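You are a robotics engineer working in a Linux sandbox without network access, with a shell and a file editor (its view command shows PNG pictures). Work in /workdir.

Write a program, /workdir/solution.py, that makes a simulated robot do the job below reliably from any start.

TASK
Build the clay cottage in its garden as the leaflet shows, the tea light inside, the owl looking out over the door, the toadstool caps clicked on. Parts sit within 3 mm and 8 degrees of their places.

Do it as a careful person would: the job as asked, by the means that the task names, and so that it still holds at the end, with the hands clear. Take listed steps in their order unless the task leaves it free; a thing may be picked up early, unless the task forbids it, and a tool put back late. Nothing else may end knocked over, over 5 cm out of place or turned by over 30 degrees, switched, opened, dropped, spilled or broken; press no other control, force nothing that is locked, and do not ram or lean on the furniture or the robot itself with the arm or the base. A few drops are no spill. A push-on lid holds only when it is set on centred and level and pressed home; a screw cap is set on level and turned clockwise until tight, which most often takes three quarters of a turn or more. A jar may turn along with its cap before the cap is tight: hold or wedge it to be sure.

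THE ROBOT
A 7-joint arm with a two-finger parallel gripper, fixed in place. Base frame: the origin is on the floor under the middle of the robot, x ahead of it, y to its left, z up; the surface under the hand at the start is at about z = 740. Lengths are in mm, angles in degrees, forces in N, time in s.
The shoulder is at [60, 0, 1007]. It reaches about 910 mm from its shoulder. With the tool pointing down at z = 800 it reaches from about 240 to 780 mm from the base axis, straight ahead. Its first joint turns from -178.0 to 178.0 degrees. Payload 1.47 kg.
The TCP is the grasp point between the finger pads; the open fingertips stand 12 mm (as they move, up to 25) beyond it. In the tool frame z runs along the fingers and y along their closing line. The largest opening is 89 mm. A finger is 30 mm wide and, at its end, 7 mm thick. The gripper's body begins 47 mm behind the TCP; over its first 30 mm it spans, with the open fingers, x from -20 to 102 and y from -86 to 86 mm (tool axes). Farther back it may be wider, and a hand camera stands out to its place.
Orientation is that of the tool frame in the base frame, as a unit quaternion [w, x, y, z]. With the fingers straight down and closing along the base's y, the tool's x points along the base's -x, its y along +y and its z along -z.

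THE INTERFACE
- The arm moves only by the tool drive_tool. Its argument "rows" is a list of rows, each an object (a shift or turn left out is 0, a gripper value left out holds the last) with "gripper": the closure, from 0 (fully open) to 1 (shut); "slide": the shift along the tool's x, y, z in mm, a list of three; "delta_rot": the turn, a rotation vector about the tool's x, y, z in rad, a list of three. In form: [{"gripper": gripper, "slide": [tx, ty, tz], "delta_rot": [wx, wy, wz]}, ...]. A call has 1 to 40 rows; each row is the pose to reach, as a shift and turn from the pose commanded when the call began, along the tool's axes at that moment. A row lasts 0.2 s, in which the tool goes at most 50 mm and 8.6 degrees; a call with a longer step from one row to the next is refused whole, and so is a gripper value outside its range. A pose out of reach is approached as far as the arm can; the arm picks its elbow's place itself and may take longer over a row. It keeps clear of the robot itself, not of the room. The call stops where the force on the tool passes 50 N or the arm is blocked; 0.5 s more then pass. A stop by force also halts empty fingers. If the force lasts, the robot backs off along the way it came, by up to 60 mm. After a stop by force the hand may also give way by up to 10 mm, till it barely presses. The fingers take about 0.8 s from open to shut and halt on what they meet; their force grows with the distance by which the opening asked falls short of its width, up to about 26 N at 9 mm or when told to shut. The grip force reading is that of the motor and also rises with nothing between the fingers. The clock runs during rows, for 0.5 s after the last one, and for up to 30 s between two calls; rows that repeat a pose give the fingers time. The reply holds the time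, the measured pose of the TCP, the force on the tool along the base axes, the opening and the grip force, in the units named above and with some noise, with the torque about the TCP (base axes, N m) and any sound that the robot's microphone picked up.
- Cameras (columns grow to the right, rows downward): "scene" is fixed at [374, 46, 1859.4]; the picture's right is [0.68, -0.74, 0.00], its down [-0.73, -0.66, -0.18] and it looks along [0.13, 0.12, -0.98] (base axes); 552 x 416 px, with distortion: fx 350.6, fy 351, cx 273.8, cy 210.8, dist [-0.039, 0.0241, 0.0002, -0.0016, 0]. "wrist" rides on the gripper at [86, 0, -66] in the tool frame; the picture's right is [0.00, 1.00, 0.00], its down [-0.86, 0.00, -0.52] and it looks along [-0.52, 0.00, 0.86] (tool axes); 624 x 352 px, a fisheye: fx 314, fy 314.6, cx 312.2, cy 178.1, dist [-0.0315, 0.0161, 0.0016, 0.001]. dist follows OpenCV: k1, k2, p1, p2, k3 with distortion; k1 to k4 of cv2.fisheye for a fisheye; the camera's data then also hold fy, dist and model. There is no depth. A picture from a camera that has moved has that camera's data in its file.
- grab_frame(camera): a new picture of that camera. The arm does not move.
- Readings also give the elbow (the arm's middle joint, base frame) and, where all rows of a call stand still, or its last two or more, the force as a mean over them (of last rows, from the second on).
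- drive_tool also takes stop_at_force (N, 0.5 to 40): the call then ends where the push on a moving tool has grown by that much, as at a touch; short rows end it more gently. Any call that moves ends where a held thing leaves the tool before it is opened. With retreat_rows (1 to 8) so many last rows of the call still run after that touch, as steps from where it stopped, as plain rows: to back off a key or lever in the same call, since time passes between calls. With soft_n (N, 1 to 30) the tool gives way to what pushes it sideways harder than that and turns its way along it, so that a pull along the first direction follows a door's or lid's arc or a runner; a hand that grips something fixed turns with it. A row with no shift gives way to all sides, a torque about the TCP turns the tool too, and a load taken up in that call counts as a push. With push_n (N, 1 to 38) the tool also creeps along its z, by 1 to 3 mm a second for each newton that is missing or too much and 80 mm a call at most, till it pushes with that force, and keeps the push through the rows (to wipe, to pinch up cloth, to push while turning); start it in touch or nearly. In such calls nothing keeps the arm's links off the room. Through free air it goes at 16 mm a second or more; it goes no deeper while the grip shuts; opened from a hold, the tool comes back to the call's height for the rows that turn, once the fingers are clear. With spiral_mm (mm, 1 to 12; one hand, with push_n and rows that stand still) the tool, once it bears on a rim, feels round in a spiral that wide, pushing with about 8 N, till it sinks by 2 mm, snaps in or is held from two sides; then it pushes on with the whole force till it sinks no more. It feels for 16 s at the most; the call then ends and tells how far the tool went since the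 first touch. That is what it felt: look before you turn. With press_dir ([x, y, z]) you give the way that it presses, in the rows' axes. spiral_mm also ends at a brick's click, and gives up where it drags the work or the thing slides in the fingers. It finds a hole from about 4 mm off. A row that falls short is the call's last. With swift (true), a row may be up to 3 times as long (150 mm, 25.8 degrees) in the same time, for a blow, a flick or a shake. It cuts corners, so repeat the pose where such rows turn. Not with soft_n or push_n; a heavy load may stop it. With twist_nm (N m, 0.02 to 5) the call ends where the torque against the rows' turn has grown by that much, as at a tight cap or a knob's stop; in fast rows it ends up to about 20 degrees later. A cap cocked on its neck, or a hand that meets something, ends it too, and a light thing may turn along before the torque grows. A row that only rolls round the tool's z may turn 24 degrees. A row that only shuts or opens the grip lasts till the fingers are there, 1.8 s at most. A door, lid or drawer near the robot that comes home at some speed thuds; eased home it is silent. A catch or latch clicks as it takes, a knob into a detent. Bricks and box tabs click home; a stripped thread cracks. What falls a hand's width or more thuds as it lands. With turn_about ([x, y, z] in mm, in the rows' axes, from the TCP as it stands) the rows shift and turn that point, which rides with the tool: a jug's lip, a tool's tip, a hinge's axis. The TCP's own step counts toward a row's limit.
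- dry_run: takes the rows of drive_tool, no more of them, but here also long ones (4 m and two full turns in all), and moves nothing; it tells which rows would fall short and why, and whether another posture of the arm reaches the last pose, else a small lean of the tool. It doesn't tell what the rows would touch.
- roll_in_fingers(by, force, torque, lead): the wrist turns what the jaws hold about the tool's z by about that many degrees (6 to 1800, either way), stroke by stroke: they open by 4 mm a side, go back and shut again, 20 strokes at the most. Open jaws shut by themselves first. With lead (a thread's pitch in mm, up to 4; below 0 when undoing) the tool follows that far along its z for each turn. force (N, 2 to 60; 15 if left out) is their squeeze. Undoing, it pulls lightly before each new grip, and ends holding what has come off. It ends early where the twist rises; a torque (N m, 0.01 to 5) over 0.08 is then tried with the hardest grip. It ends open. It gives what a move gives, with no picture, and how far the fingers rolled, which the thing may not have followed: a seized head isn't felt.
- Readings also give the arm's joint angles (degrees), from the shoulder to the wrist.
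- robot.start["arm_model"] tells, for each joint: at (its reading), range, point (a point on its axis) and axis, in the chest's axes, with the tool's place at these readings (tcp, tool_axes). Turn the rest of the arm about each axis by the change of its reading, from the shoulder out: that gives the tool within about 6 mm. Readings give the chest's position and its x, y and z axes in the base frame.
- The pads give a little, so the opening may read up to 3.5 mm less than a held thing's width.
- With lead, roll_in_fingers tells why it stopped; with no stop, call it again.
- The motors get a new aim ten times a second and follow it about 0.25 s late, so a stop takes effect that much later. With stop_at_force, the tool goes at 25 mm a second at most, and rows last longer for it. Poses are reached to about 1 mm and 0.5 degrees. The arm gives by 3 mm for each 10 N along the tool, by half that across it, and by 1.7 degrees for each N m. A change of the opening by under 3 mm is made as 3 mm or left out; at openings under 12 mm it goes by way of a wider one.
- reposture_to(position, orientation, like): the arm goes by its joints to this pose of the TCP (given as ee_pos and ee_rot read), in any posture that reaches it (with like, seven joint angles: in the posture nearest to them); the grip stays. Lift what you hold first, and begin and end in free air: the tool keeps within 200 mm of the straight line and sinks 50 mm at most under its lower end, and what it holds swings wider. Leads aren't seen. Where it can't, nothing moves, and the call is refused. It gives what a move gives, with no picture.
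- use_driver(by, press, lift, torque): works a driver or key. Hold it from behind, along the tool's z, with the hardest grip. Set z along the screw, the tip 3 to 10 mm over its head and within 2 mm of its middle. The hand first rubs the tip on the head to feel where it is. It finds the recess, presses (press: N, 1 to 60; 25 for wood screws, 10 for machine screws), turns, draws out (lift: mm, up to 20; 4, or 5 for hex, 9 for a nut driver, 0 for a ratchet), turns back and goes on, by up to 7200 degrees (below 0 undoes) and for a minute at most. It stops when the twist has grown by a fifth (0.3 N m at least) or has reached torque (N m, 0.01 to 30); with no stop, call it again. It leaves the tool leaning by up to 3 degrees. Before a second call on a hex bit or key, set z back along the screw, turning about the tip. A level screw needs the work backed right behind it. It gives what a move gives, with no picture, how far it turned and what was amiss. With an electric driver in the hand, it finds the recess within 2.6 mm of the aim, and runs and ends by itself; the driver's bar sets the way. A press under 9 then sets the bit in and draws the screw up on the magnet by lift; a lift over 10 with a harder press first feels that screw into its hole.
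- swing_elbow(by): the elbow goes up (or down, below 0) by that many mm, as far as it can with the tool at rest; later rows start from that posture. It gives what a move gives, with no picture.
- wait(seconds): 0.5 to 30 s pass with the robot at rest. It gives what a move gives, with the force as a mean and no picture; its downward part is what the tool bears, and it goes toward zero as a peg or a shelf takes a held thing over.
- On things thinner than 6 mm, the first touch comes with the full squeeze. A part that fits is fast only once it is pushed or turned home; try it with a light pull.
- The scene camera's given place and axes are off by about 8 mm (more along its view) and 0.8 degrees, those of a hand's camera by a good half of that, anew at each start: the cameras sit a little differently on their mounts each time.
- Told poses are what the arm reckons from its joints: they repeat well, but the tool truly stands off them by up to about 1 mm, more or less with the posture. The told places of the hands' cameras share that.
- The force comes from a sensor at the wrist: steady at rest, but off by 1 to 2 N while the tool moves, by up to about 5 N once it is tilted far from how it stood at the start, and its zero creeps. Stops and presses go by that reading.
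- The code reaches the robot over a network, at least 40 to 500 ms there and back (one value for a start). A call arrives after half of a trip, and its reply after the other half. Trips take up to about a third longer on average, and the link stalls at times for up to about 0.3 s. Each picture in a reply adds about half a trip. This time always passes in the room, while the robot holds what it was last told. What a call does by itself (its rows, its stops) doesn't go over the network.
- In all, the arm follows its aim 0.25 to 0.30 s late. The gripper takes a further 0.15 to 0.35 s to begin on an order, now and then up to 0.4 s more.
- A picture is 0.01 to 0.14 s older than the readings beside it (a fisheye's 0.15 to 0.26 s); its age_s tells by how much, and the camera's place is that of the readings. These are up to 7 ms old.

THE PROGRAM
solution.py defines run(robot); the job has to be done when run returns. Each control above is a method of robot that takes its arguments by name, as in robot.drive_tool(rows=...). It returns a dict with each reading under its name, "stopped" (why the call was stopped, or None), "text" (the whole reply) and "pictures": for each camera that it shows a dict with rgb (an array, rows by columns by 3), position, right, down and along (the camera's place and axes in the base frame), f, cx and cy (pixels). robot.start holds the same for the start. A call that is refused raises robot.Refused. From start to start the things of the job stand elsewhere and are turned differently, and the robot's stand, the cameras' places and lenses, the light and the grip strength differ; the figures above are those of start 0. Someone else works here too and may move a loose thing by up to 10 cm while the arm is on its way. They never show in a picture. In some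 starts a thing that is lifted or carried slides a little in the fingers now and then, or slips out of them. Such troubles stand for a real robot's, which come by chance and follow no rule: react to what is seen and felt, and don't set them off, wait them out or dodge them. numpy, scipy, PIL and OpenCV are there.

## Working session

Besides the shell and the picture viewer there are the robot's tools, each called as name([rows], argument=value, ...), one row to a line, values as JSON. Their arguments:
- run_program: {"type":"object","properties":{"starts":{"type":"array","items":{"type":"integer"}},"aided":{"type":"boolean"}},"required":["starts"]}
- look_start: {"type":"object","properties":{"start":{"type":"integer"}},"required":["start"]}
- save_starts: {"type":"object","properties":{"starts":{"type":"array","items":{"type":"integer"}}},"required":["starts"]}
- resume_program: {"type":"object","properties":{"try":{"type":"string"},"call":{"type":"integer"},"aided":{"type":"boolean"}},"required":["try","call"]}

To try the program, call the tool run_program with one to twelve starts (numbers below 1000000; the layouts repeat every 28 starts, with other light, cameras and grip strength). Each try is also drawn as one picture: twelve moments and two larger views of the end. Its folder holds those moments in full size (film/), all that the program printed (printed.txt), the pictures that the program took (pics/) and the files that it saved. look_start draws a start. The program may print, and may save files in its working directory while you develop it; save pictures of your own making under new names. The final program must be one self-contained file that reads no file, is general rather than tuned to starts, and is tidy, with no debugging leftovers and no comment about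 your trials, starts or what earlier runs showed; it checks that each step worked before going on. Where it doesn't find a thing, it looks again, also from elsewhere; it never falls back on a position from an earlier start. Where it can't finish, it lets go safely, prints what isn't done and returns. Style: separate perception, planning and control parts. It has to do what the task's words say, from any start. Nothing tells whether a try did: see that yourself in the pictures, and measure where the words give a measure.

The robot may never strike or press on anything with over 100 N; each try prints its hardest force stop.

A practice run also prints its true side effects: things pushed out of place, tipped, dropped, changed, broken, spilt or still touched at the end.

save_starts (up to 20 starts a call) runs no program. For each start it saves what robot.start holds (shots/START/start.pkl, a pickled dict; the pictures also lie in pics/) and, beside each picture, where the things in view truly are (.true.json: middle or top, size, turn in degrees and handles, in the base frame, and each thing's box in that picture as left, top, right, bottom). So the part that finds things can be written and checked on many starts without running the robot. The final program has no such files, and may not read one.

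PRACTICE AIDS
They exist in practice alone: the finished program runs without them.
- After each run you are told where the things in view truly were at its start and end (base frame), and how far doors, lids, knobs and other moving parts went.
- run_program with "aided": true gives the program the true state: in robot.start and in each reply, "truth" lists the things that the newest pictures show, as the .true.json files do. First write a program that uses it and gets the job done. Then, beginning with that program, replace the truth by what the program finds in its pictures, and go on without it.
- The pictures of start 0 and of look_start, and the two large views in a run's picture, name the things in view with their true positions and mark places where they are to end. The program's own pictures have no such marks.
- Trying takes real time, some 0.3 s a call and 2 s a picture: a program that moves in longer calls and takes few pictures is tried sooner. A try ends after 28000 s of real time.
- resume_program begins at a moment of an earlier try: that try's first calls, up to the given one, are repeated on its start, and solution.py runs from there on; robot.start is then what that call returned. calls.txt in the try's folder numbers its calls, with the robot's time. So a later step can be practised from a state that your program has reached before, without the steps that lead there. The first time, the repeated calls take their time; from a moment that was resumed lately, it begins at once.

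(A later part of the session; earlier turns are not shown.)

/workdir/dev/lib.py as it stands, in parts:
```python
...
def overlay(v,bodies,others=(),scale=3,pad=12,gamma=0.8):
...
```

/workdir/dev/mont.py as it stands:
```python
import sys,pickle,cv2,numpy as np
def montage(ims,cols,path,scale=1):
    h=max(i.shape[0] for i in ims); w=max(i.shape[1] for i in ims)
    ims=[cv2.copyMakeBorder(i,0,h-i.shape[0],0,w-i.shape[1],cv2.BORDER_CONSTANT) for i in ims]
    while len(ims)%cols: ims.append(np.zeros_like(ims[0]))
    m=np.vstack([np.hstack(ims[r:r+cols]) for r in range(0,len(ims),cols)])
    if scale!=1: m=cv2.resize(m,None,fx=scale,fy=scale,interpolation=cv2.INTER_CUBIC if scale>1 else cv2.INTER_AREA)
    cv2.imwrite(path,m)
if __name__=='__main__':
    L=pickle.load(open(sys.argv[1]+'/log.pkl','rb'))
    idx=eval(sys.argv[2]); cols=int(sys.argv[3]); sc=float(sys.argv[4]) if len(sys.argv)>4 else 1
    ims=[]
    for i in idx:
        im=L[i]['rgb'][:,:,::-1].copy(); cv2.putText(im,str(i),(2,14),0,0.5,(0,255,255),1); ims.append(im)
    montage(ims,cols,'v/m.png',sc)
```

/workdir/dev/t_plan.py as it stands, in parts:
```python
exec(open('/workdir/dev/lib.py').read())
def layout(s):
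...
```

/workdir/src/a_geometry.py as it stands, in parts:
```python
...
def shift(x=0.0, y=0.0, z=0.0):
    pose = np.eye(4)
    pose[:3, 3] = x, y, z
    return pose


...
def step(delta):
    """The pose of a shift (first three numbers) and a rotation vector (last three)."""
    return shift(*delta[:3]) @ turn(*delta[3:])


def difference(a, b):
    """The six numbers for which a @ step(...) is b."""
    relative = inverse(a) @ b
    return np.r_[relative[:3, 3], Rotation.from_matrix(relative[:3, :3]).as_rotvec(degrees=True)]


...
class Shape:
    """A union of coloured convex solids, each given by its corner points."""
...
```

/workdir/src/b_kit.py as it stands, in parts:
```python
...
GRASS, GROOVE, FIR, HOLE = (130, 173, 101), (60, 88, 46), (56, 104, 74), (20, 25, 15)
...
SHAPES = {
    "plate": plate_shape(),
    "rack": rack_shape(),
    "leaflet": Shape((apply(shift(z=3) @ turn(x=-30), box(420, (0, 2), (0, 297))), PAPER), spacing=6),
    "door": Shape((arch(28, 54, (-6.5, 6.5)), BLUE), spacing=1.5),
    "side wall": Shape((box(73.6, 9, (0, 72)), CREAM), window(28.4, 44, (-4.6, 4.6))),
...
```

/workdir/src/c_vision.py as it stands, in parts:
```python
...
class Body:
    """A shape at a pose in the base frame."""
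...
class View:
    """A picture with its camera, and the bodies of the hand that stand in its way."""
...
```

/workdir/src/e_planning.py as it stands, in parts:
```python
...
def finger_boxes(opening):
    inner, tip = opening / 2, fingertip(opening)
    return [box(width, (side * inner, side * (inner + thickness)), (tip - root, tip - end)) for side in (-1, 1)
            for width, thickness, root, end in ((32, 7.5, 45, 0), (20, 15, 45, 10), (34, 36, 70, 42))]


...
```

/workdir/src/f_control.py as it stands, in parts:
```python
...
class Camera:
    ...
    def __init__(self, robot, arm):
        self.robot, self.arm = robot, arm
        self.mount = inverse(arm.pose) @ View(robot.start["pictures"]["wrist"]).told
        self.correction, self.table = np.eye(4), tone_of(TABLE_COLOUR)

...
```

run_program(starts=[7], aided=true)

```text
start 7: the program ran to its end; ended at 430 s after 216 calls; force stops 0; side effects: ct back gable is still touched; picture: runs/007_start7/film.png
truly, at the start (base frame, mm): garden plate middle [478.0, 277.0, 780.0], turned -153.0 degrees; electric tea light middle [397.0, 61.0, 758.0], turned -124.0 degrees; cottage door middle [199.0, 263.0, 773.0], turned -38.0 degrees; doorway gable middle [295.0, 388.0, 802.0], turned -38.0 degrees; cottage side wall middle [230.0, 304.0, 782.0], turned -38.0 degrees; window gable middle [327.0, 430.0, 802.0], turned -38.0 degrees; cottage side wall middle [262.0, 345.0, 782.0], turned -38.0 degrees; cottage roof middle [714.0, 171.0, 783.0], turned -65.0 degrees; chimney middle [782.0, -99.0, 759.0], turned -14.0 degrees; chimney pot middle [333.0, 95.0, 748.0], turned 43.0 degrees; little owl middle [654.0, -139.0, 759.0], turned 100.0 degrees; large fir tier middle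 [94.0, 452.0, 750.0], turned -165.0 degrees; medium fir tier middle [334.0, 674.0, 750.0], turned 83.0 degrees; small fir tier middle [425.0, 547.0, 757.0], turned 76.0 degrees; picket fence middle [514.0, -23.0, 759.0], turned -52.0 degrees; picket fence middle [583.0, 50.0, 759.0], turned 71.0 degrees
truly, at the end (base frame, mm): garden plate middle [478.0, 277.0, 780.0], turned -153.0 degrees; electric tea light middle [526.0, 275.0, 762.0], turned -112.0 degrees; cottage door middle [508.0, 312.0, 771.0], turned -153.0 degrees; doorway gable middle [509.0, 310.0, 800.0], turned -153.0 degrees; cottage side wall middle [231.0, 302.0, 782.0], turned -37.0 degrees; window gable middle [545.0, 239.0, 810.0], turned 25.0 degrees; cottage side wall middle [262.0, 344.0, 782.0], turned -37.0 degrees; cottage roof middle [714.0, 171.0, 783.0], turned -65.0 degrees; chimney middle [782.0, -99.0, 759.0], turned -14.0 degrees; little owl middle [654.0, -139.0, 759.0], turned 100.0 degrees; large fir tier middle [94.0, 452.0, 750.0], turned -165.0 degrees; medium fir tier middle [334.0, 674.0, 750.0], turned 83.0 degrees; small fir tier middle [425.0, 547.0, 757.0], turned 76.0 degrees; picket fence middle [514.0, -23.0, 759.0], turned -52.0 degrees; picket fence middle [583.0, 50.0, 759.0], turned 71.0 degrees; toadstool cap middle [735.0, 39.0, 749.0], turned -40.0 degrees
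Traceback (most recent call last):
  File "solution.py", line 1369, in run
    _run(_Spy(robot))
    ~~~~^^^^^^^^^^^^^
  File "solution.py", line 1329, in run
    Builder(robot).build()
    ~~~~~~~~~~~~~~~~~~~~^^
  File "solution.py", line 1325, in build
    self.put(seat, transfer)
    ~~~~~~~~^^^^^^^^^^^^^^^^
  File "solution.py", line 1284, in put
    height = self.lower(tool, seat.depth)
  File "solution.py", line 1313, in lower
    raise Trouble("the part does not go in")
<run_path>.Trouble: the part does not go in
```

```bash
cd /workdir && cat runs/007_start7/notes.txt | cut -c1-220 | head -80
```

```text
[30] calibration [ 2.18  2.07 -5.58 -0.18 -0.24 -0.22] [478.47 275.97 739.99] -153.2257956624873
[30] roof [np.float64(0.89)]
[30] large tier [np.float64(0.9), np.float64(0.42), np.float64(0.31), np.float64(0.29), np.float64(0.24), np.float64(0.24)]
[30] medium tier [np.float64(0.89), np.float64(0.37), np.float64(0.31), np.float64(0.25), np.float64(0.25), np.float64(0.18)]
[30] small tier [np.float64(0.83), np.float64(0.38), np.float64(0.36), np.float64(0.29), np.float64(0.29), np.float64(0.0)]
[30] tea light [np.float64(0.77), np.float64(0.29), np.float64(0.25), np.float64(0.21), np.float64(0.2), np.float64(0.13)]
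[30] fence [np.float64(0.7), np.float64(0.69), np.float64(0.3), np.float64(0.23), np.float64(0.09), np.float64(0.05)]
[30] cap [np.float64(0.8), np.float64(0.8)]
[30] owl [np.float64(0.73), np.float64(0.34), np.float64(0.3), np.float64(0.19), np.float64(0.19), np.float64(0.13)]
[30] chimney pot [np.float64(0.72), np.float64(0.36), np.float64(0.35), np.float64(0.24), np.float64(0.0), np.float64(0.0)]
[30] chimney [np.float64(0.62), np.float64(0.31), np.float64(0.29), np.float64(0.27), np.float64(0.25), np.float64(0.23)]
[30] == tea light 0.0 37 0
[33] refit tea light [ 0.15 -0.19  0.    0.   -0.   -0.  ] 0.92 140
[41] gripped 36.3 37 [-0.1 -0.1  0.2]
[42] refit tea light [ 0.63  0.58  0.   -0.   -0.    0.  ] 0.62 132
[42] held [-0.32 -0.26 -1.29 -0.06 -0.14 -0.31]
[47] refit tea light [ 0.61 -0.07 -0.23 -0.11 -0.42 -0.  ] 0.72 132
[47] refit plate [ 0.01  0.13  0.07 -0.    0.    0.01] 0.92 745
[52] lower [0 0] [ 0.08  0.27 -1.93] [0.4 0.2 1. ] None
[57] refit tea light [-0.46 -0.34 -0.    0.    0.   -0.  ] 0.97 116
[57] == door 3.2 13 0
[61] refit door [-0.13  0.95  0.   -0.    0.    0.1 ] 0.82 119
[65] gripped 12.9 13 [ 0.1 -0.2  0.4]
[66] refit door [ 0.5   0.05  0.    0.    0.   -0.29] 0.6 57
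[66] held [ 0.06 -0.24 -0.56  0.02 -0.16 -0.23]
[71] refit door [-0.27  0.06  0.32  0.16 -0.15  0.06] 0.98 63
[71] refit plate [-0.3  -0.01  0.05  0.    0.   -0.05] 0.91 519
[76] lower [0 0] [ 0.07  0.31 -2.23] [ 0.  -0.5  0.1] None
[81] refit door [-0.86 -0.56 -0.    0.   -0.   -0.15] 0.98 101
[81] == doorway gable 0.2 9 0
[84] refit doorway gable [ 0.31  1.03 -0.   -0.    0.    0.18] 0.75 181
[92] gripped 9.2 9 [ 0.1 -0.3  0.2]
[93] refit doorway gable [-0.23 -0.15 -0.   -0.   -0.   -0.07] 0.77 117
[93] held [-1.19 -0.36 -1.05 -0.01 -0.   -0.1 ]
[98] refit doorway gable [ 0.17 -0.37 -0.13 -0.3  -0.12  0.11] 0.89 116
[98] refit plate [ 0.1  -0.46 -0.   -0.    0.    0.06] 0.96 639
[103] lower [0 0] [0.47 0.77 7.91] [ 0.1 -0.1  0.2] stopped in row 30: the force on the tool changed by as much as was asked; the commanded pose now lies on the row's line, as far along as the tool got
[108] lower [0.8 0. ] [ 0.47 -0.33 -1.49] [ 0.1 -0.2 -0.8] None
[113] refit doorway gable [-0.73  0.33 -0.   -0.    0.    0.13] 0.8 184
[113] == window gable 0.2 9 0
[115] refit window gable [ 0.42 -0.46 -0.   -0.    0.    2.29] 0.53 174
[125] gripped 8.7 9 [0.1 0.3 0.2]
[126] refit window gable [-0.42 -1.32 -0.    0.    0.    0.79] 0.64 108
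[126] held [-1.31 -0.82 -0.37  0.12  0.16  1.27]
[131] refit window gable [-0.04  0.22  0.22  0.1   0.11 -0.25] 0.62 107
[131] refit plate [-0.27  0.35 -0.01  0.   -0.   -0.01] 0.89 377
[136] lower [0 0] [ 0.42 -0.4   7.81] [0.1 0.1 0.5] stopped in row 7: the force on the tool changed by as much as was asked; the commanded pose now lies on the row's line, as far along as the tool got
[141] lower [0.8 0. ] [0.62 0.6  7.41] [0.2 0.4 0.4] stopped in row 6: the force on the tool changed by as much as was asked; the commanded pose now lies on the row's line, as far along as the tool got
[146] lower [0.4  0.69] [0.52 0.3  7.81] [-0.2 -0.2  0.2] stopped in row 5: the force on the tool changed by as much as was asked; the commanded pose now lies on the row's line, as far along as the tool got
[151] lower [-0.4   0.69] [ 0.22 -0.1   7.91] [ 0.  -0.3  0.3] stopped in row 5: the force on the tool changed by as much as was asked; the commanded pose now lies on the row's line, as far along as the tool got
[156] lower [-0.8  0. ] [-0.48 -0.    7.91] [0.1 0.1 0.3] stopped in row 5: the force on the tool changed by as much as was asked; the commanded pose now lies on the row's line, as far along as the tool got
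[161] lower [-0.4  -0.69] [ 0.82 -0.31  7.51] [ 0.  -0.1  0.2] stopped in row 6: the force on the tool changed by as much as was asked; the commanded pose now lies on the row's line, as far along as the tool got
[166] lower [ 0.4  -0.69] [0.52 0.29 7.81] [ 0.  -0.2  0.4] stopped in row 4: the force on the tool changed by as much as was asked; the commanded pose now lies on the row's line, as far along as the tool got
[171] lower [1.6 0. ] [ 1.12 -0.    7.81] [ 0.1 -0.2  0.1] stopped in row 6: the force on the tool changed by as much as was asked; the commanded pose now lies on the row's line, as far along as the tool got
[176] lower [1.29 0.94] [-0.57  0.15  7.91] [0.2 0.1 0.6] stopped in row 6: the force on the tool changed by as much as was asked; the commanded pose now lies on the row's line, as far along as the tool got
[181] lower [0.49 1.52] [ 0.23 -0.23  8.11] [ 0.1 -0.2  0.4] stopped in row 5: the force on the tool changed by as much as was asked; the commanded pose now lies on the row's line, as far along as the tool got
[186] lower [-0.49  1.52] [0.12 1.07 8.21] [-0.4 -0.2  0.6] stopped in row 5: the force on the tool changed by as much as was asked; the commanded pose now lies on the row's line, as far along as the tool got
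[191] lower [-1.29  0.94] [0.02 0.65 7.81] [-0.4  0.   0.2] stopped in row 6: the force on the tool changed by as much as was asked; the commanded pose now lies on the row's line, as far along as the tool got
[196] lower [-1.6  0. ] [0.02 0.1  7.71] [-0.1 -0.1  0.3] stopped in row 5: the force on the tool changed by as much as was asked; the commanded pose now lies on the row's line, as far along as the tool got
[201] lower [-1.29 -0.94] [-0.08  0.24  7.71] [ 0.  -0.1  0.8] stopped in row 6: the force on the tool changed by as much as was asked; the commanded pose now lies on the row's line, as far along as the tool got
[206] lower [-0.49 -1.52] [0.02 0.82 7.51] [0.  0.5 0.5] stopped in row 6: the force on the tool changed by as much as was asked; the commanded pose now lies on the row's line, as far along as the tool got
[211] lower [ 0.49 -1.52] [0.13 0.22 7.81] [-0.1  0.1  0. ] stopped in row 5: the force on the tool changed by as much as was asked; the commanded pose now lies on the row's line, as far along as the tool got
[216] lower [ 1.29 -0.94] [0.53 0.04 7.71] [0.1 0.2 0.3] stopped in row 5: the force on the tool changed by as much as was asked; the commanded pose now lies on the row's line, as far along as the tool got
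[216] Traceback (most recent call last):
  File "solution.py", line 1369, in run
    _run(_Spy(robot))
    ~~~~^^^^^^^^^^^^^
  File "solution.py", line 1329, in run
    Builder(robot).build()
    ~~~~~~~~~~~~~~~~~~~~^^
  File "solution.py", line 1325, in build
    self.put(seat, transfer)
    ~~~~~~~~^^^^^^^^^^^^^^^^
  File "solution.py", line 1284, in put
    height = self.lower(tool, seat.depth)
  File "solution.py", line 1313, in lower
    raise Trouble("the part does not go in")
<run_path>.Trouble: the part does not go in

[216] cpu 26 s
```

View /workdir/runs/007_start7/film.png

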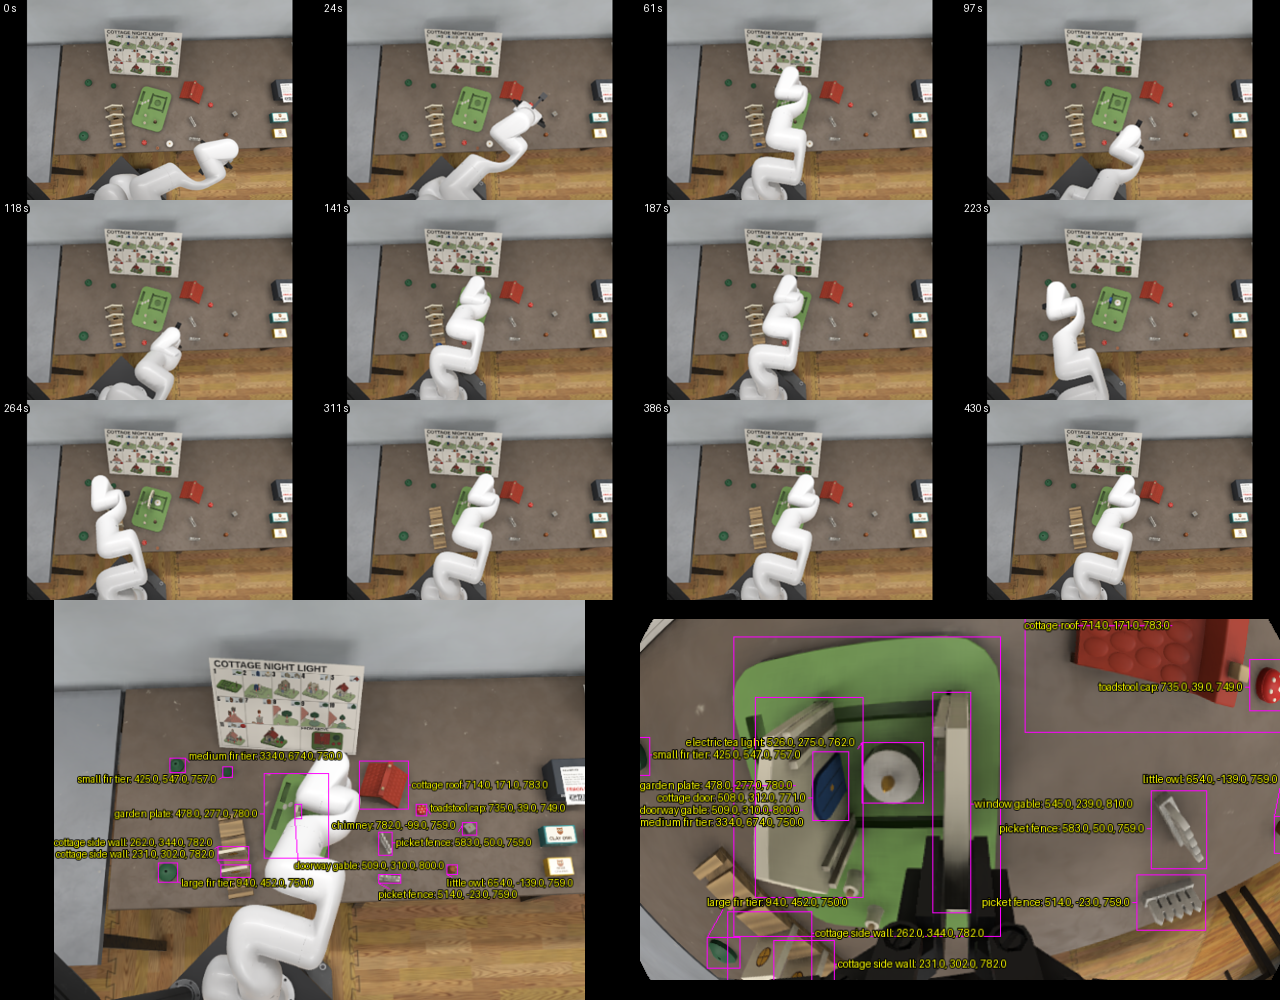

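```bash
cd /workdir && cat > dev/rl.py <<'E'
exec(open('/workdir/dev/lib.py').read())
class Run:
    def __init__(s,d):
        s.L=pickle.load(open(f'/workdir/runs/{d}/log.pkl','rb')); s.fits=s.L['fits']; s.views=s.L['views']; s.moves=s.L['moves']
    def view(s,i,hand=()):
        p=s.views[i]; v=View(p,p['correction'])
        v.hand=[Body('fingers',Shape(*[(b,HOLE) for b in finger_boxes(p['opening'])],spacing=50),p['tool'])]+[Body(n,SHAPES[n],P) for n,P in hand]
        v.tool=p['tool']; return v
    def get(s,k):
        f=s.fits[k]; return s.view(f['view'],f['hand']),Body(f['name'],SHAPES[f['name']],f['fit']),[Body(n,SHAPES[n],P) for n,P in f['others']],f
    def at(s,call,name=None):
        return [k for k,f in enumerate(s.fits) if s.views[f['view']]['call']==call and name in(None,f['name'])]
    def show(s,ks,cols=4,scale=2,path='v/m.png',pad=20):
        ims=[]
        for k in ks:
            v,b,o,f=s.get(k); im=overlay(v,[b],o,scale=scale,pad=pad); cv2.putText(im,'%d %.2f'%(s.views[f['view']]['call'],f['score']),(2,14),0,0.5,(0,255,0),1); ims.append(im)
        montage(ims,cols,'/workdir/'+path)
def pose_of(o):
    P=shift(*o['ee_pos']); P[:3,:3]=Rotation.from_quat(np.roll(o['ee_rot'],-1)).as_matrix(); return P
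E
cat > dev/t4.py <<'E'
exec(open('/workdir/dev/rl.py').read())
R=Run('007_start7')
R.show([R.at(c)[0] for c in (84,93,98,115,126,131)],6,scale=3,pad=25)
prev=None
for c,n,k,o in R.moves[:90]:
    P=pose_of(o)
    if prev is not None and c>28:
        r=k['rows'][-1]; want=np.r_[r['slide'],np.degrees(r['delta_rot'])]; e=difference(prev@step(want),P)
        print(c,len(k['rows']),'%.0f'%np.linalg.norm(want[:3]),e,np.array(o['joint angles']).round().astype(int),o['stopped'] and 'STOP')
    prev=P
print(R.moves[40][3])
E
python3 dev/t4.py | cut -c1-700
```

```text
29 15 65 [ 0.03 -0.06  0.55 -0.01 -0.16  0.25] [ 32   6  -2 120   0  55 127] None
31 20 210 [-0.04 -0.09 -0.14  0.01  0.03  0.02] [ 27 -25 -17 150  -8  55   2] None
32 8 81 [-0.28  0.73  0.08 -0.24  0.08 -0.24] [ 27 -14 -18 156  -8  37   0] None
34 4 17 [ 0.29  0.3  -0.4   0.   -0.06  0.16] [ 28 -11 -19 153  -5  37  -1] None
35 4 26 [-0.02 -0.22  0.32  0.24 -0.08  0.22] [ 29  -6 -19 154  -4  32  -2] None
36 12 31 [ 0.17  0.25  0.02 -0.24  0.09 -0.24] [ 29   0 -19 155  -1  24  -5] None
37 3 0 [-0.41 -0.32  0.12  0.13 -0.1   0.22] [ 29   0 -19 155   0  25  -5] None
38 3 1 [ 0.31  0.49  0.12  0.13 -0.1  -0.24] [ 29   0 -19 155   0  25  -6] None
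39 3 1 [-0.26 -0.49  0.32 -0.36  0.07  0.22] [ 29   0 -19 156  -1  24  -4] None
40 3 1 [-0.13  0.58 -0.78  0.13 -0.1  -0.24] [ 29   0 -19 155   0  25  -6] None
41 2 0 [ 0.1   0.03 -0.1   0.    0.    0.  ] [ 29   0 -19 155   0  25  -6] None
43 8 12 [ 0.61 -0.7   0.5  -0.   -0.   -0.11] [ 29  -2 -19 155  -2  28  -4] None
44 8 119 [-0.64  0.44 -0.47  0.11  0.02 -0.  ] [ 29 -21 -19 148  -8  53   1] None
45 12 250 [ 0.49  0.2  -0.37  0.23  0.42  0.38] [ 39  17  -9 106   3  57   1] None
46 8 108 [-1.17  1.03  0.76 -0.36 -0.08 -0.09] [ 40  27 -10 111   6  42  -1] None
48 4 6 [ 0.36 -0.13 -1.02 -0.2  -0.24 -0.11] [ 39  28 -10 111   7  42  -1] None
49 3 1 [ 0.1   0.2   0.73  0.28  0.19 -0.09] [ 39  27  -9 112   7  41  -2] None
50 3 1 [ 0.01 -0.07  0.03  0.03 -0.23 -0.09] [ 39  28 -10 111   7  42  -1] None
51 3 0 [-0.03  0.02  0.04  0.28  0.19  0.38] [ 39  27 -10 112   7  42  -1] None
52 12 13 [ 0.19 -0.2  -0.57 -0.36 -0.08 -0.09] [ 39  29  -9 111   6  40  -1] None
53 2 0 [ 0.  -0.   0.1  0.   0.   0. ] [ 39  29  -9 111   6  40  -1] None
54 9 31 [ 0.5  -0.53 -0.11  0.    0.    0.  ] [ 40  26 -10 111   5  44   0] None
55 4 26 [-0.81  0.48  0.37  0.    0.    0.  ] [ 40  23 -10 110   5  48   0] None
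56 4 15 [ 0.09  0.1   0.56 -0.   -0.   -0.  ] [ 40  20 -10 114   4  47   0] None
58 7 56 [-0.42 -0.19 -0.75  0.    0.    0.  ] [ 40  15 -10 110   3  55   1] None
59 21 304 [-0.85  0.02 -0.07 -0.11 -0.07 -0.13] [ 61 -30  -1 158  -1  52 -82] None
60 7 42 [ 0.11 -0.22  0.38 -0.11 -0.07 -0.13] [ 61 -24  -1 162  -1  43 -82] None
62 4 14 [ 0.01 -0.18 -0.19  0.15 -0.11  0.05] [ 62 -23   0 160   0  43 -80] None
63 4 20 [ 0.3  -0.02 -0.31 -0.07  0.4  -0.03] [ 62 -20   0 162   1  38 -81] None
64 11 25 [-0.19 -0.15 -0.01 -0.   -0.11 -0.03] [ 62 -15   1 163   0  32 -80] None
65 2 0 [0.   0.   0.   0.   0.   0.11] [ 62 -15   1 163   0  32 -80] None
67 8 12 [-0.3   0.75 -0.1   0.    0.    0.  ] [ 62 -17   1 163   0  34 -80] None
68 8 112 [-0.12 -0.16 -0.08  0.    0.    0.  ] [ 61 -33   1 153   0  60 -81] None
69 21 312 [-0.52  0.27  0.92 -0.19 -0.12 -0.06] [ 40  16  -5 102   2  62   7] None
70 8 107 [ 0.25 -0.58 -0.13  0.07  0.3   0.08] [ 41  25  -7 110   4  46   5] None
72 4 6 [ 0.48  0.48 -0.17 -0.2  -0.27  0.05] [ 41  26  -7 109   4  46   5] None
73 3 1 [-0.06 -0.61  0.53 -0.05 -0.2   0.02] [ 41  26  -7 109   4  46   5] None
74 3 1 [-0.38 -0.21 -0.27  0.07  0.29  0.02] [ 41  25  -7 110   4  45   5] None
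75 3 1 [ 0.02  0.78  0.02 -0.05 -0.2   0.02] [ 41  26  -7 109   4  46   5] None
76 12 13 [ 0.2  -0.25 -0.28  0.07  0.29  0.02] [ 41  27  -6 110   4  43   5] None
77 2 0 [-0.   0.   0.1  0.   0.   0. ] [ 41  27  -6 110   4  43   5] None
78 9 25 [-0.09  0.18  0.3   0.    0.    0.  ] [ 41  24  -7 109   4  47   5] None
79 4 22 [ 0.   -0.   -0.77 -0.    0.    0.11] [ 41  22  -7 108   3  50   6] None
80 4 14 [ 0.62 -0.22  0.23  0.11  0.03  0.11] [ 41  20  -7 112   3  48   6] None
82 7 69 [-0.21  0.68  0.34  0.    0.    0.  ] [ 41  14  -7 107   2  58   6] None
83 21 225 [ 0.39 -0.62 -0.32  0.07  0.11 -0.27] [ 47   0  12 125   0  55 -83] None
85 3 7 [-0.48 -0.76 -0.11  0.05  0.02  0.09] [ 47   0  12 126   0  55 -84] None
86 5 31 [-0.05  0.49 -0.14  0.07  0.11  0.05] [ 47   2  12 128  -1  50 -83] None
87 12 30 [ 0.33  0.33 -0.44  0.04  0.    0.05] [ 46   6  12 130  -2  45 -83] None
88 3 1 [ 0.33  0.33 -0.44  0.04  0.    0.05] [ 46   6  12 130  -2  45 -83] None
89 3 1 [-0.54 -0.64  0.45  0.04  0.    0.05] [ 46   5  12 130  -2  45 -83] None
90 3 1 [ 0.38 -0.09  0.46  0.04  0.   -0.56] [ 46   5  12 130  -2  45 -83] None
91 3 1 [ 0.32 -0.17 -0.84 -0.07  0.04  0.05] [ 46   5  12 130  -2  45 -83] None
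92 2 0 [-1.22  0.05 -0.    0.11 -0.04 -0.  ] [ 46   5  12 130  -2  45 -83] None
94 8 12 [ 0.26  0.17  0.5  -0.07  0.15  0.  ] [ 46   4  12 129  -1  47 -83] None
95 8 112 [ 1.06 -0.43 -0.5   0.    0.    0.  ] [ 46  -4  13 119   1  65 -85] None
96 21 226 [-0.47  1.03 -0.5  -0.05  0.22 -0.11] [32 14  3 97 -1 69  8] None
97 7 63 [-0.06 -0.22  0.29  0.06  0.25  0.34] [ 32  16   3 104  -1  60   9] None
99 4 6 [ 0.1   0.3  -0.14 -0.31 -0.21 -0.17] [ 32  17   3 104  -1  59   9] None
100 3 1 [ 0.54 -0.26 -0.51 -0.08 -0.14 -0.19] [ 32  17   3 104  -1  60   9] None
101 3 1 [-0.22  0.14 -0.21  0.56  0.13  0.39] [ 32  17   3 105   0  59   9] None
102 3 0 [-0.13  0.64  0.79 -0.44 -0.11  0.17] [ 32  17   3 104  -2  59   9] None
103 35 58 [  0.77  -0.48 -10.41   0.2    0.16  -0.3 ] [ 32  20   3 108  -1  52   8] STOP
104 3 2 [-1.02 -0.49  0.3   0.06 -0.23  0.17] [ 32  20   3 108  -1  52   9] None
105 3 1 [ 0.23  0.15 -0.4  -0.13  0.08 -0.08] [ 32  20   3 107  -2  52   9] None
106 3 0 [-0.08 -0.12  0.2  -0.11 -0.03 -0.08] [ 32  20   3 108  -2  52   9] None
107 3 0 [ 0.01 -0.08 -0.   -0.13  0.08 -0.08] [ 32  20   3 108  -2  52   9] None
108 11 12 [ 0.27  0.5  -0.6   0.39 -0.15 -0.08] [ 32  21   3 108  -1  51   8] None
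109 2 0 [0.  0.  0.3 0.  0.  0. ] [ 32  21   3 108  -1  51   8] None
110 9 30 [ 0.09  0.04 -0.2   0.    0.    0.  ] [ 31  19   4 106  -1  55   8] None
111 5 31 [-0.13  0.05  0.34  0.    0.    0.  ] [ 31  17   4 104  -1  60   8] None
112 3 8 [-0.42 -0.42  0.14  0.   -0.    0.  ] [ 31  18   4 102  -1  60   8] None
{'stopped': None, 'text': "time_s: 142.8\nee_pos: [526.2, 273.6, 836.5]\nee_rot: [0.004, 0.972, 0.235, -0.001]\nforce: [0.0, -0.1, 0.2]\nmean force: [0.0, 0.08, 0.28]\ntorque: [0.01, 0.01, 0.0]\nopening: 43.9\ngrasp_force: 0.1\njoint angles: [39.6, 22.8, -9.9, 109.9, 4.6, 47.9, 0.2]\nelbow: [189.9, 95.9, 1257.1]\njoints allow a turn about the tool's z of: [210.0, -210.0]\nchest position: [0.0, 0.2, 1007.1]\nchest axes: [[1.0, 0.0, 0.0], [0.0, 1.0, 0.0], [0.0, 0.0, 1.0]]", 'time_s': 142.8, 'ee_pos': [526.2, 273.6, 836.5], 'ee_rot': [0.004, 0.972, 0.235, -0.001], 'force': [0.0, -0.1, 0.2], 'mean force': [0.0, 0.08, 0.28], 'torque': [0.01, 0.01, 0.0], 'opening': 43.9, 'grasp_force': 0.1, 'joint
```

View /workdir/v/m.png

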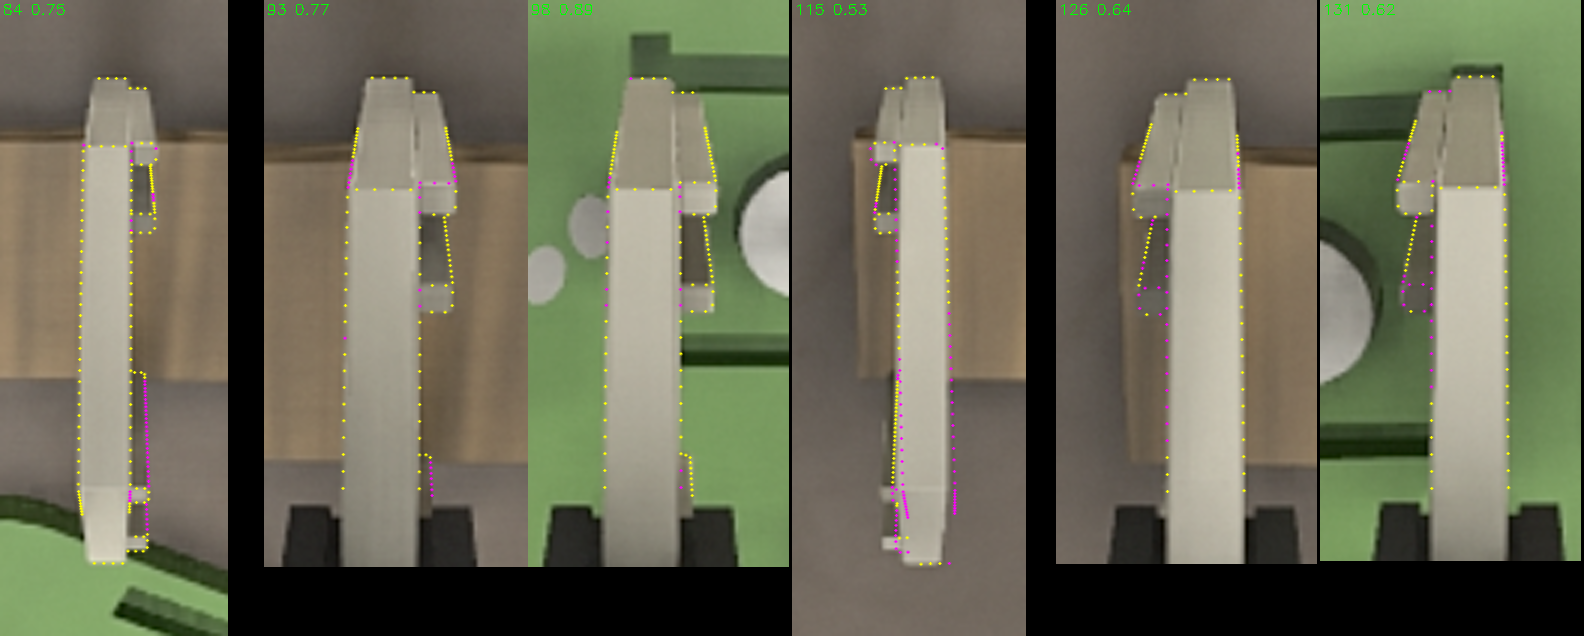

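```bash
cd /workdir && cat > dev/t4.py <<'E'
exec(open('/workdir/dev/rl.py').read())
R=Run('007_start7')
st=pickle.load(open('/workdir/shots/7/start.pkl','rb'))
C=pose_of(st); pj=np.array(st['joint angles'])
for c,n,k,o in R.moves[:88]:
    P=pose_of(o); r=k['rows'][-1]; want=np.r_[r['slide'],np.degrees(r['delta_rot'])]; C=C@step(want)
    j=np.array(o['joint angles'])
    e=difference(C,P)
    if c<8 or c>30: print(c,len(k['rows']),(C[:3,:3]@want[:3]).round(1),want[3:].round(1),'|',C[:3,:3]@e[:3],C[:3,:3]@e[3:],(j-pj).round(1),o['stopped'] and 'STOP')
    pj=j
E
python3 dev/t4.py | cut -c1-700
```

```text
1 8 [ 0.   0.  96.1] [0. 0. 0.] | [-0.7 -0.7  0.2] [0. 0. 0.] [  0.2   1.3  -1.  -17.   -0.9  15.7   0.5] None
2 40 [658.  339.9 204. ] [-24.3  24.3  87.6] | [-0.2  0.  -0. ] [ 0.08 -0.1   0.06] [  80.1  -10.5   24.1   15.8   20.   -40.1 -174.3] None
3 1 [-0.5 -0.7  0.2] [ 0.1 -0.1  0.1] | [-0.1 -0.2 -0.3] [ 0.26 -0.1   0.06] [ 0.1 -0.2 -0.1  0.1  0.1  0.1  0.1] None
5 12 [ 190.9 -189.9   -0.6] [-15.3  -0.1  25.8] | [ 0.34 -0.22  0.32] [-0.05  0.26  0.22] [-17.3   3.9 -10.1  -0.1  -7.5  -1.1   5. ] None
7 12 [  68.8 -260.1   -0. ] [-15.6   0.5  25.8] | [ 0.1  -0.75  0.05] [-0.26  0.03 -0.06] [-14.8   1.8 -12.7   0.8  -7.3  -1.7   5.5] None
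31 20 [208.7 -18.8   0.1] [   0.1   -0.  -111.8] | [-0.11  0.49 -0.11] [ 0.13  0.05 -0.13] [  -4.7  -31.1  -15.    30.4   -8.8    0.  -124.8] None
32 8 [ -0.3  -0.5 -80.7] [-0.2 -0.1 -0.1] | [-0.26 -0.1  -0.19] [-0.08 -0.1   0.12] [  0.2  11.   -1.6   6.6   0.6 -17.4  -1.5] None
34 4 [16.3  5.3 -0. ] [ 0.5 -0.1  0.3] | [ 0.09 -0.29  0.24] [-0.09 -0.04 -0.04] [ 0.9  3.7 -0.4 -3.5  2.5  0.1 -1.2] None
35 4 [ -1.4  -0.1 -25.8] [-0.2  0.1 -0.2] | [ 0.03 -0.12 -0.09] [ 0.12  0.1  -0.26] [ 0.4  4.4 -0.3  1.5  1.8 -5.7 -1.3] None
36 12 [  0.2  -0.4 -30.7] [-0.2  0.1 -0.2] | [ 0.2  -0.25 -0.11] [-0.09 -0.05 -0.02] [ 0.5  6.3  0.2  0.9  2.9 -7.2 -2.5] None
37 3 [-0.2  0.2  0. ] [ 0.2 -0.1  0.2] | [-0.27 -0.04 -0.23] [ 0.01  0.08 -0.24] [ 0.   0.   0.  -0.2  1.   0.4 -0.4] None
38 3 [ 0.5 -0.2  0.1] [-0.1  0.1 -0.2] | [ 0.15 -0.44 -0.36] [0.11 0.21 0.  ] [-0.1  0.1 -0.1 -0.1  0.1  0.  -0.7] None
39 3 [-0.4  0.4  0.1] [-0.1  0.1  0.2] | [-0.22 -0.03 -0.68] [-0.22  0.05 -0.22] [ 0.1 -0.2  0.1  0.4 -1.2 -0.4  1.8] None
40 3 [ 0.4 -0.4  0.3] [ 0.4 -0.1 -0.2] | [-0.2  -0.63  0.1 ] [-0.12  0.17  0.02] [-0.1  0.  -0.1 -0.4  1.   0.6 -1.6] None
41 2 [0. 0. 0.] [0. 0. 0.] | [-0.1  -0.63  0.2 ] [-0.12  0.17  0.02] [0. 0. 0. 0. 0. 0. 0.] None
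43 8 [-0.  -0.1 12. ] [0. 0. 0.] | [ 0.33  0.24 -0.3 ] [-0.12  0.17  0.13] [-0.2 -2.4  0.1 -0.3 -1.7  2.6  1.3] None
44 8 [ -0.4  -0.2 118.7] [0. 0. 0.] | [ 0.19 -0.12  0.17] [-0.    0.19  0.13] [  0.5 -18.9   0.1  -7.2  -6.7  25.4   5.5] None
45 12 [ 84.1 235.4  -1.3] [ -0.3  -0.1 -11.7] | [0.21 0.23 0.11] [ 0.39 -0.08 -0.24] [  9.6  38.2   9.4 -41.4  11.5   3.9   0.1] None
46 8 [  -1.2   -1.5 -108.4] [-0.2 -0.4 -0.4] | [-0.21 -0.48 -0.65] [ 0.03 -0.17 -0.15] [  0.8  10.   -0.5   5.2   2.6 -14.5  -2.2] None
48 4 [ 1.5  1.8 -5.1] [0.6 0.1 0.1] | [ 0.08 -0.2   0.37] [-0.26 -0.05 -0.03] [-0.5  0.9  0.4 -0.7  0.7 -0.1 -0.5] None
49 3 [-1.2 -0.7 -0.6] [-0.   0.2  0.1] | [ 0.26 -0.34 -0.36] [ 0.08 -0.09  0.05] [-0.1 -0.3  0.1  0.9  0.2 -1.  -0.2] None
50 3 [-0.2  0.1  0.7] [-0.3 -0.2  0.1] | [ 0.24 -0.27 -0.4 ] [0.   0.12 0.14] [ 0.1  0.2 -0.1 -0.6 -0.2  1.   0.2] None
51 3 [ 0.  -0.1  0. ] [-0.   0.2  0.1] | [ 0.22 -0.3  -0.43] [ 0.34  0.08 -0.24] [ 0.  -0.3  0.   0.6  0.2 -0.8  0.3] None
52 12 [  0.   -0.1 -13. ] [-0.3 -0.2 -0.4] | [0.28 0.04 0.13] [-0.02 -0.01 -0.15] [ 0.1  1.7  0.1 -0.3 -0.5 -1.1  0.1] None
53 2 [0. 0. 0.] [0. 0. 0.] | [0.28 0.04 0.03] [-0.02 -0.01 -0.15] [0. 0. 0. 0. 0. 0. 0.] None
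54 9 [ 0. -0. 31.] [0. 0. 0.] | [0.47 0.75 0.13] [-0.02 -0.01 -0.15] [ 0.3 -3.5 -0.3 -0.6 -0.9  4.   0.6] None
55 4 [ 0.  -0.  26.2] [0. 0. 0.] | [-0.03 -0.04 -0.23] [-0.02 -0.01 -0.15] [ 0.  -2.7 -0.2 -0.8 -0.8  3.4  0.5] None
56 4 [-13.4  -7.1   0.4] [0. 0. 0.] | [ 0.07 -0.05 -0.79] [-0.02 -0.01 -0.15] [ 0.4 -2.5 -0.1  3.8 -0.4 -1.3  0.3] None
58 7 [ 0.1 -0.2 56.5] [0. 0. 0.] | [-0.4  -0.05 -0.04] [-0.02 -0.01 -0.15] [ 0.  -5.1 -0.1 -3.2 -1.4  8.2  0.9] None
59 21 [ 141.5 -268.8   -0.7] [   0.     0.6 -115.2] | [ 0.25  0.26 -0.03] [ 0.02 -0.13 -0.02] [ 20.6 -45.3   8.9  47.2  -3.6  -2.6 -83.7] None
60 7 [ -0.9   0.5 -42.4] [0.1 0.1 0.1] | [ 0.13  0.17 -0.42] [ 0.07 -0.26  0.1 ] [ 0.   5.9  0.2  3.8  0.  -9.6  0.1] None
62 4 [-10.    9.3   0.1] [ 0.2  0.1 -0. ] | [-0.    0.01 -0.26] [-0.12 -0.26  0.06] [ 1.2  1.   1.3 -1.   1.1  0.3  1.7] None
63 4 [ -0.    0.1 -20.2] [-0.3  0.1  0. ] | [-0.16  0.14  0.06] [0.18 0.02 0.09] [ 0.1  3.1 -0.2  1.7  0.4 -5.3 -0.5] None
64 11 [  0.4  -0.4 -25.3] [ 0.1 -0.4  0. ] | [-0.11 -0.02  0.07] [ 0.11 -0.07  0.12] [-0.3  5.3  0.5  1.1 -0.6 -6.1  0.7] None
65 2 [0. 0. 0.] [0. 0. 0.] | [-0.11 -0.02  0.07] [ 0.11 -0.07  0.01] [0. 0. 0. 0. 0. 0. 0.] None
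67 8 [ 0.  0. 12.] [0. 0. 0.] | [0.57 0.37 0.17] [ 0.11 -0.07  0.01] [-0.1 -2.4  0.  -0.6  0.   3.  -0.1] None
68 8 [  0.1   0.2 112.1] [0. 0. 0.] | [ 0.44 -0.05  0.25] [ 0.11 -0.07  0.01] [ -0.2 -15.4   0.1  -9.8   0.2  25.2  -0.3] None
69 21 [ -88.7 -299.3    0.6] [  0.3  -0.  115.4] | [ 0.09 -0.49 -0.2 ] [-0.11 -0.05  0.07] [-21.8  49.1  -5.9 -50.5   1.2   1.8  87.4] None
70 8 [   0.3    1.1 -107. ] [0.2 0.1 0.1] | [ 0.14 -0.06 -0.08] [ 0.08 -0.28 -0.01] [  1.5   8.2  -1.6   7.2   2.6 -15.7  -1.6] None
72 4 [ 0.8 -0.2 -6.3] [ 0.1 -0.2 -0.1] | [ 0.81 -0.27  0.1 ] [-0.22 -0.13 -0.06] [-0.1  1.1  0.1 -0.6  0.1  0.  -0.1] None
73 3 [-1.2 -0.1  0.5] [ 0.   0.2 -0. ] | [ 0.48  0.25 -0.43] [-0.35  0.03 -0.09] [ 0.1 -0.2  0.   0.3 -0.1 -0.1  0.1] None
74 3 [ 0.3 -0.5  0.5] [ 0.   0.2 -0. ] | [ 0.04  0.26 -0.15] [-0.16 -0.2  -0.11] [-0.1 -0.4  0.   0.6  0.1 -0.7 -0.1] None
75 3 [ 0.4 -0.  -0.3] [-0.1 -0.3 -0. ] | [ 0.41 -0.43 -0.17] [-0.3  -0.04 -0.14] [ 0.   0.3 -0.1 -0.7 -0.1  0.8  0. ] None
76 12 [ -0.3   0.8 -13. ] [ 0.   0.2 -0. ] | [ 0.49 -0.18  0.1 ] [-0.1  -0.27 -0.16] [-0.1  1.2  0.3  0.9  0.3 -2.4 -0.1] None
77 2 [0. 0. 0.] [0. 0. 0.] | [ 0.49 -0.18 -0.  ] [-0.1  -0.27 -0.16] [ 0.   0.   0.   0.   0.  -0.1  0. ] None
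78 9 [ 0.1 -0.  25. ] [0. 0. 0.] | [ 0.37 -0.34 -0.3 ] [-0.1  -0.27 -0.16] [ 0.  -2.6 -0.1 -0.7 -0.5  3.3  0.4] None
79 4 [ 0.1 -0.  22.4] [0. 0. 0.] | [ 0.26 -0.3   0.47] [-0.1  -0.27 -0.27] [ 0.  -2.2 -0.1 -1.  -0.5  3.1  0.3] None
80 4 [-12.   -6.9  -0.7] [ 0.  -0.  -0.1] | [0.68 0.24 0.19] [ 0.01 -0.25 -0.38] [ 0.3 -2.1  0.1  3.3 -0.2 -1.2  0.3] None
82 7 [ 0.4 -0.3 68.8] [0. 0. 0.] | [ 0.51 -0.47 -0.15] [ 0.01 -0.25 -0.38] [-0.3 -5.5  0.  -4.4 -1.1  9.9  0.6] None
83 21 [  12.1 -224.6    0.2] [   0.    -0.3 -115.6] | [ 0.4   0.67 -0.72] [ 0.02 -0.11 -0.11] [  6.4 -14.3  19.1  17.8  -2.   -3.5 -89.6] None
85 3 [ 5.1 -4.7 -0. ] [-0.  -0.   0.1] | [ 0.31 -0.23 -0.6 ] [-0.01 -0.07 -0.2 ] [-0.5 -0.4 -0.5  0.4  0.1  0.  -0.9] None
86 5 [  0.4   0.3 -31.3] [-0.1 -0.1 -0.1] | [ 0.69  0.13 -0.45] [-0.    0.06 -0.25] [-0.1  2.8  0.2  2.4 -0.8 -5.1  0.6] None
87 12 [ -0.2  -0.4 -30.1] [-0.1 -0.1 -0.1] | [ 0.6   0.59 -0.01] [-0.03  0.08 -0.31] [-0.1  3.1  0.1  1.9 -1.  -4.9  0.7] None
88 3 [ 0.1 -0.5 -0.4] [-0.  -0.  -0.1] | [0.54 1.05 0.44] [-0.06  0.1  -0.36] [0. 0. 0. 0. 0. 0. 0.] None
89 3 [ 0.1 -0.5 -0.4] [-0.  -0.  -0.1] | [ 0.57  0.21 -0.02] [-0.08  0.13 -0.41] [ 0.  -0.1  0.   0.3  0.  -0.3 -0.1] None
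90 3 [-0.   0.8  0.5] [-0.  -0.  -0.1] | [ 0.22  0.37 -0.47] [-0.11  0.15  0.16] [ 0.   0.   0.1 -0.1  0.   0.  -0.4] None
91 3 [ 0.4 -0.2  0.5] [-0.  -0.   0.6] | [-0.14  0.44  0.37] [-0.03  0.13  0.1 ] [ 0.  -0.1  0.   0.   0.   0.2  0.5] None
92 2 [0. 0. 0.] [0. 0. 0.] | [ 0.86 -0.26  0.37] [-0.14  0.17  0.1 ] [-0.1  0.  -0.1  0.   0.1  0.  -0.1] None
94 8 [-0. -0. 12.] [0. 0. 0.] | [ 0.79  0.06 -0.13] [0.01 0.24 0.1 ] [-0.1 -1.2  0.2 -0.7  0.4  1.9 -0.3] None
95 8 [ -0.5   0.  112.4] [0. 0. 0.] | [0.17 0.35 0.38] [0.01 0.24 0.1 ] [ -0.8  -8.3   0.4 -10.5   2.2  18.6  -1.6] None
96 21 [-160.7 -159.2   -0.7] [ -0.1  -0.2 115.7] | [ 0.35 -0.4  -0.03] [0.06 0.03 0.21] [-13.4  17.7 -10.  -21.4  -1.9   3.6  93. ] None
97 7 [ -0.2   1.  -62.5] [ 0.  -0.2  0.1] | [ 0.16 -0.17 -0.32] [ 0.23 -0.16 -0.12] [-0.1  2.9  0.2  6.6 -0.2 -9.4  0.8] None
99 4 [ 0.7  0.1 -5.6] [ 0.2 -0.2 -0.4] | [ 0.4  -0.37 -0.18] [-0.15 -0.12  0.05] [ 0.   0.7  0.  -0.2 -0.2 -0.1 -0.5] None
100 3 [-1.2  0.3  0.3] [0.1 0.1 0.2] | [0.77 0.1  0.32] [-0.28 -0.03  0.24] [ 0.1 -0.1  0.1 -0.1  0.   0.1  0.2] None
101 3 [-0.4 -0.5 -0.5] [0.1 0.1 0.2] | [ 0.64 -0.13  0.54] [ 0.28  0.11 -0.15] [-0.3 -0.4  0.   0.9  0.7 -0.8 -0.1] None
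102 3 [ 0.1  0.2 -0.2] [-0.6 -0.1 -0.4] | [ 0.81 -0.76 -0.25] [-0.16  0.01 -0.32] [ 0.3  0.3 -0.1 -0.5 -1.   0.5  0.5] None
103 35 [ -0.3   1.2 -58.2] [ 0.4  0.1 -0.2] | [ 1.27 -0.15 10.16] [ 0.09 -0.04 -0.02] [-0.3  3.3  0.3  3.8  0.3 -7.6 -0.7] STOP
104 3 [ 0.3 -0.8  2. ] [-0.2 -0.2  0.3] | [ 0.14 -0.18  9.86] [ 0.04  0.19 -0.19] [ 0.1  0.  -0.1 -0.4 -0.1  0.8  0.5] None
105 3 [1.1 0.  0.3] [-0.1  0.2 -0.2] | [ 0.41 -0.21 10.25] [-0.04  0.06 -0.11] [ 0.   0.  -0.1 -0.1 -0.2  0.  -0.1] None
106 3 [-0.3  0.  -0.4] [ 0.1 -0.1  0.1] | [ 0.28 -0.13 10.05] [-0.15  0.04 -0.03] [ 0.   0.1  0.1  0.1 -0.1 -0.1  0. ] None
107 3 [ 0.1 -0.1  0.2] [0.1 0.  0.1] | [ 0.25 -0.06 10.05] [-0.23 -0.1   0.05] [0. 0. 0. 0. 0. 0. 0.] None
108 11 [ -0.  -0. -12.] [ 0.1 -0.1  0.1] | [ 0.74 -0.43 10.65] [0.05 0.21 0.13] [-0.4  1.   0.1  0.6  0.5 -1.6 -0.5] None
109 2 [0. 0. 0.] [0. 0. 0.] | [ 0.74 -0.43 10.35] [0.05 0.21 0.13] [0. 0. 0. 0. 0. 0. 0.] None
110 9 [-0.1  0.  30. ] [0. 0. 0.] | [ 0.95 -0.46 10.55] [0.05 0.21 0.13] [-0.1 -2.4  0.2 -1.9  0.2  4.3 -0.1] None
```

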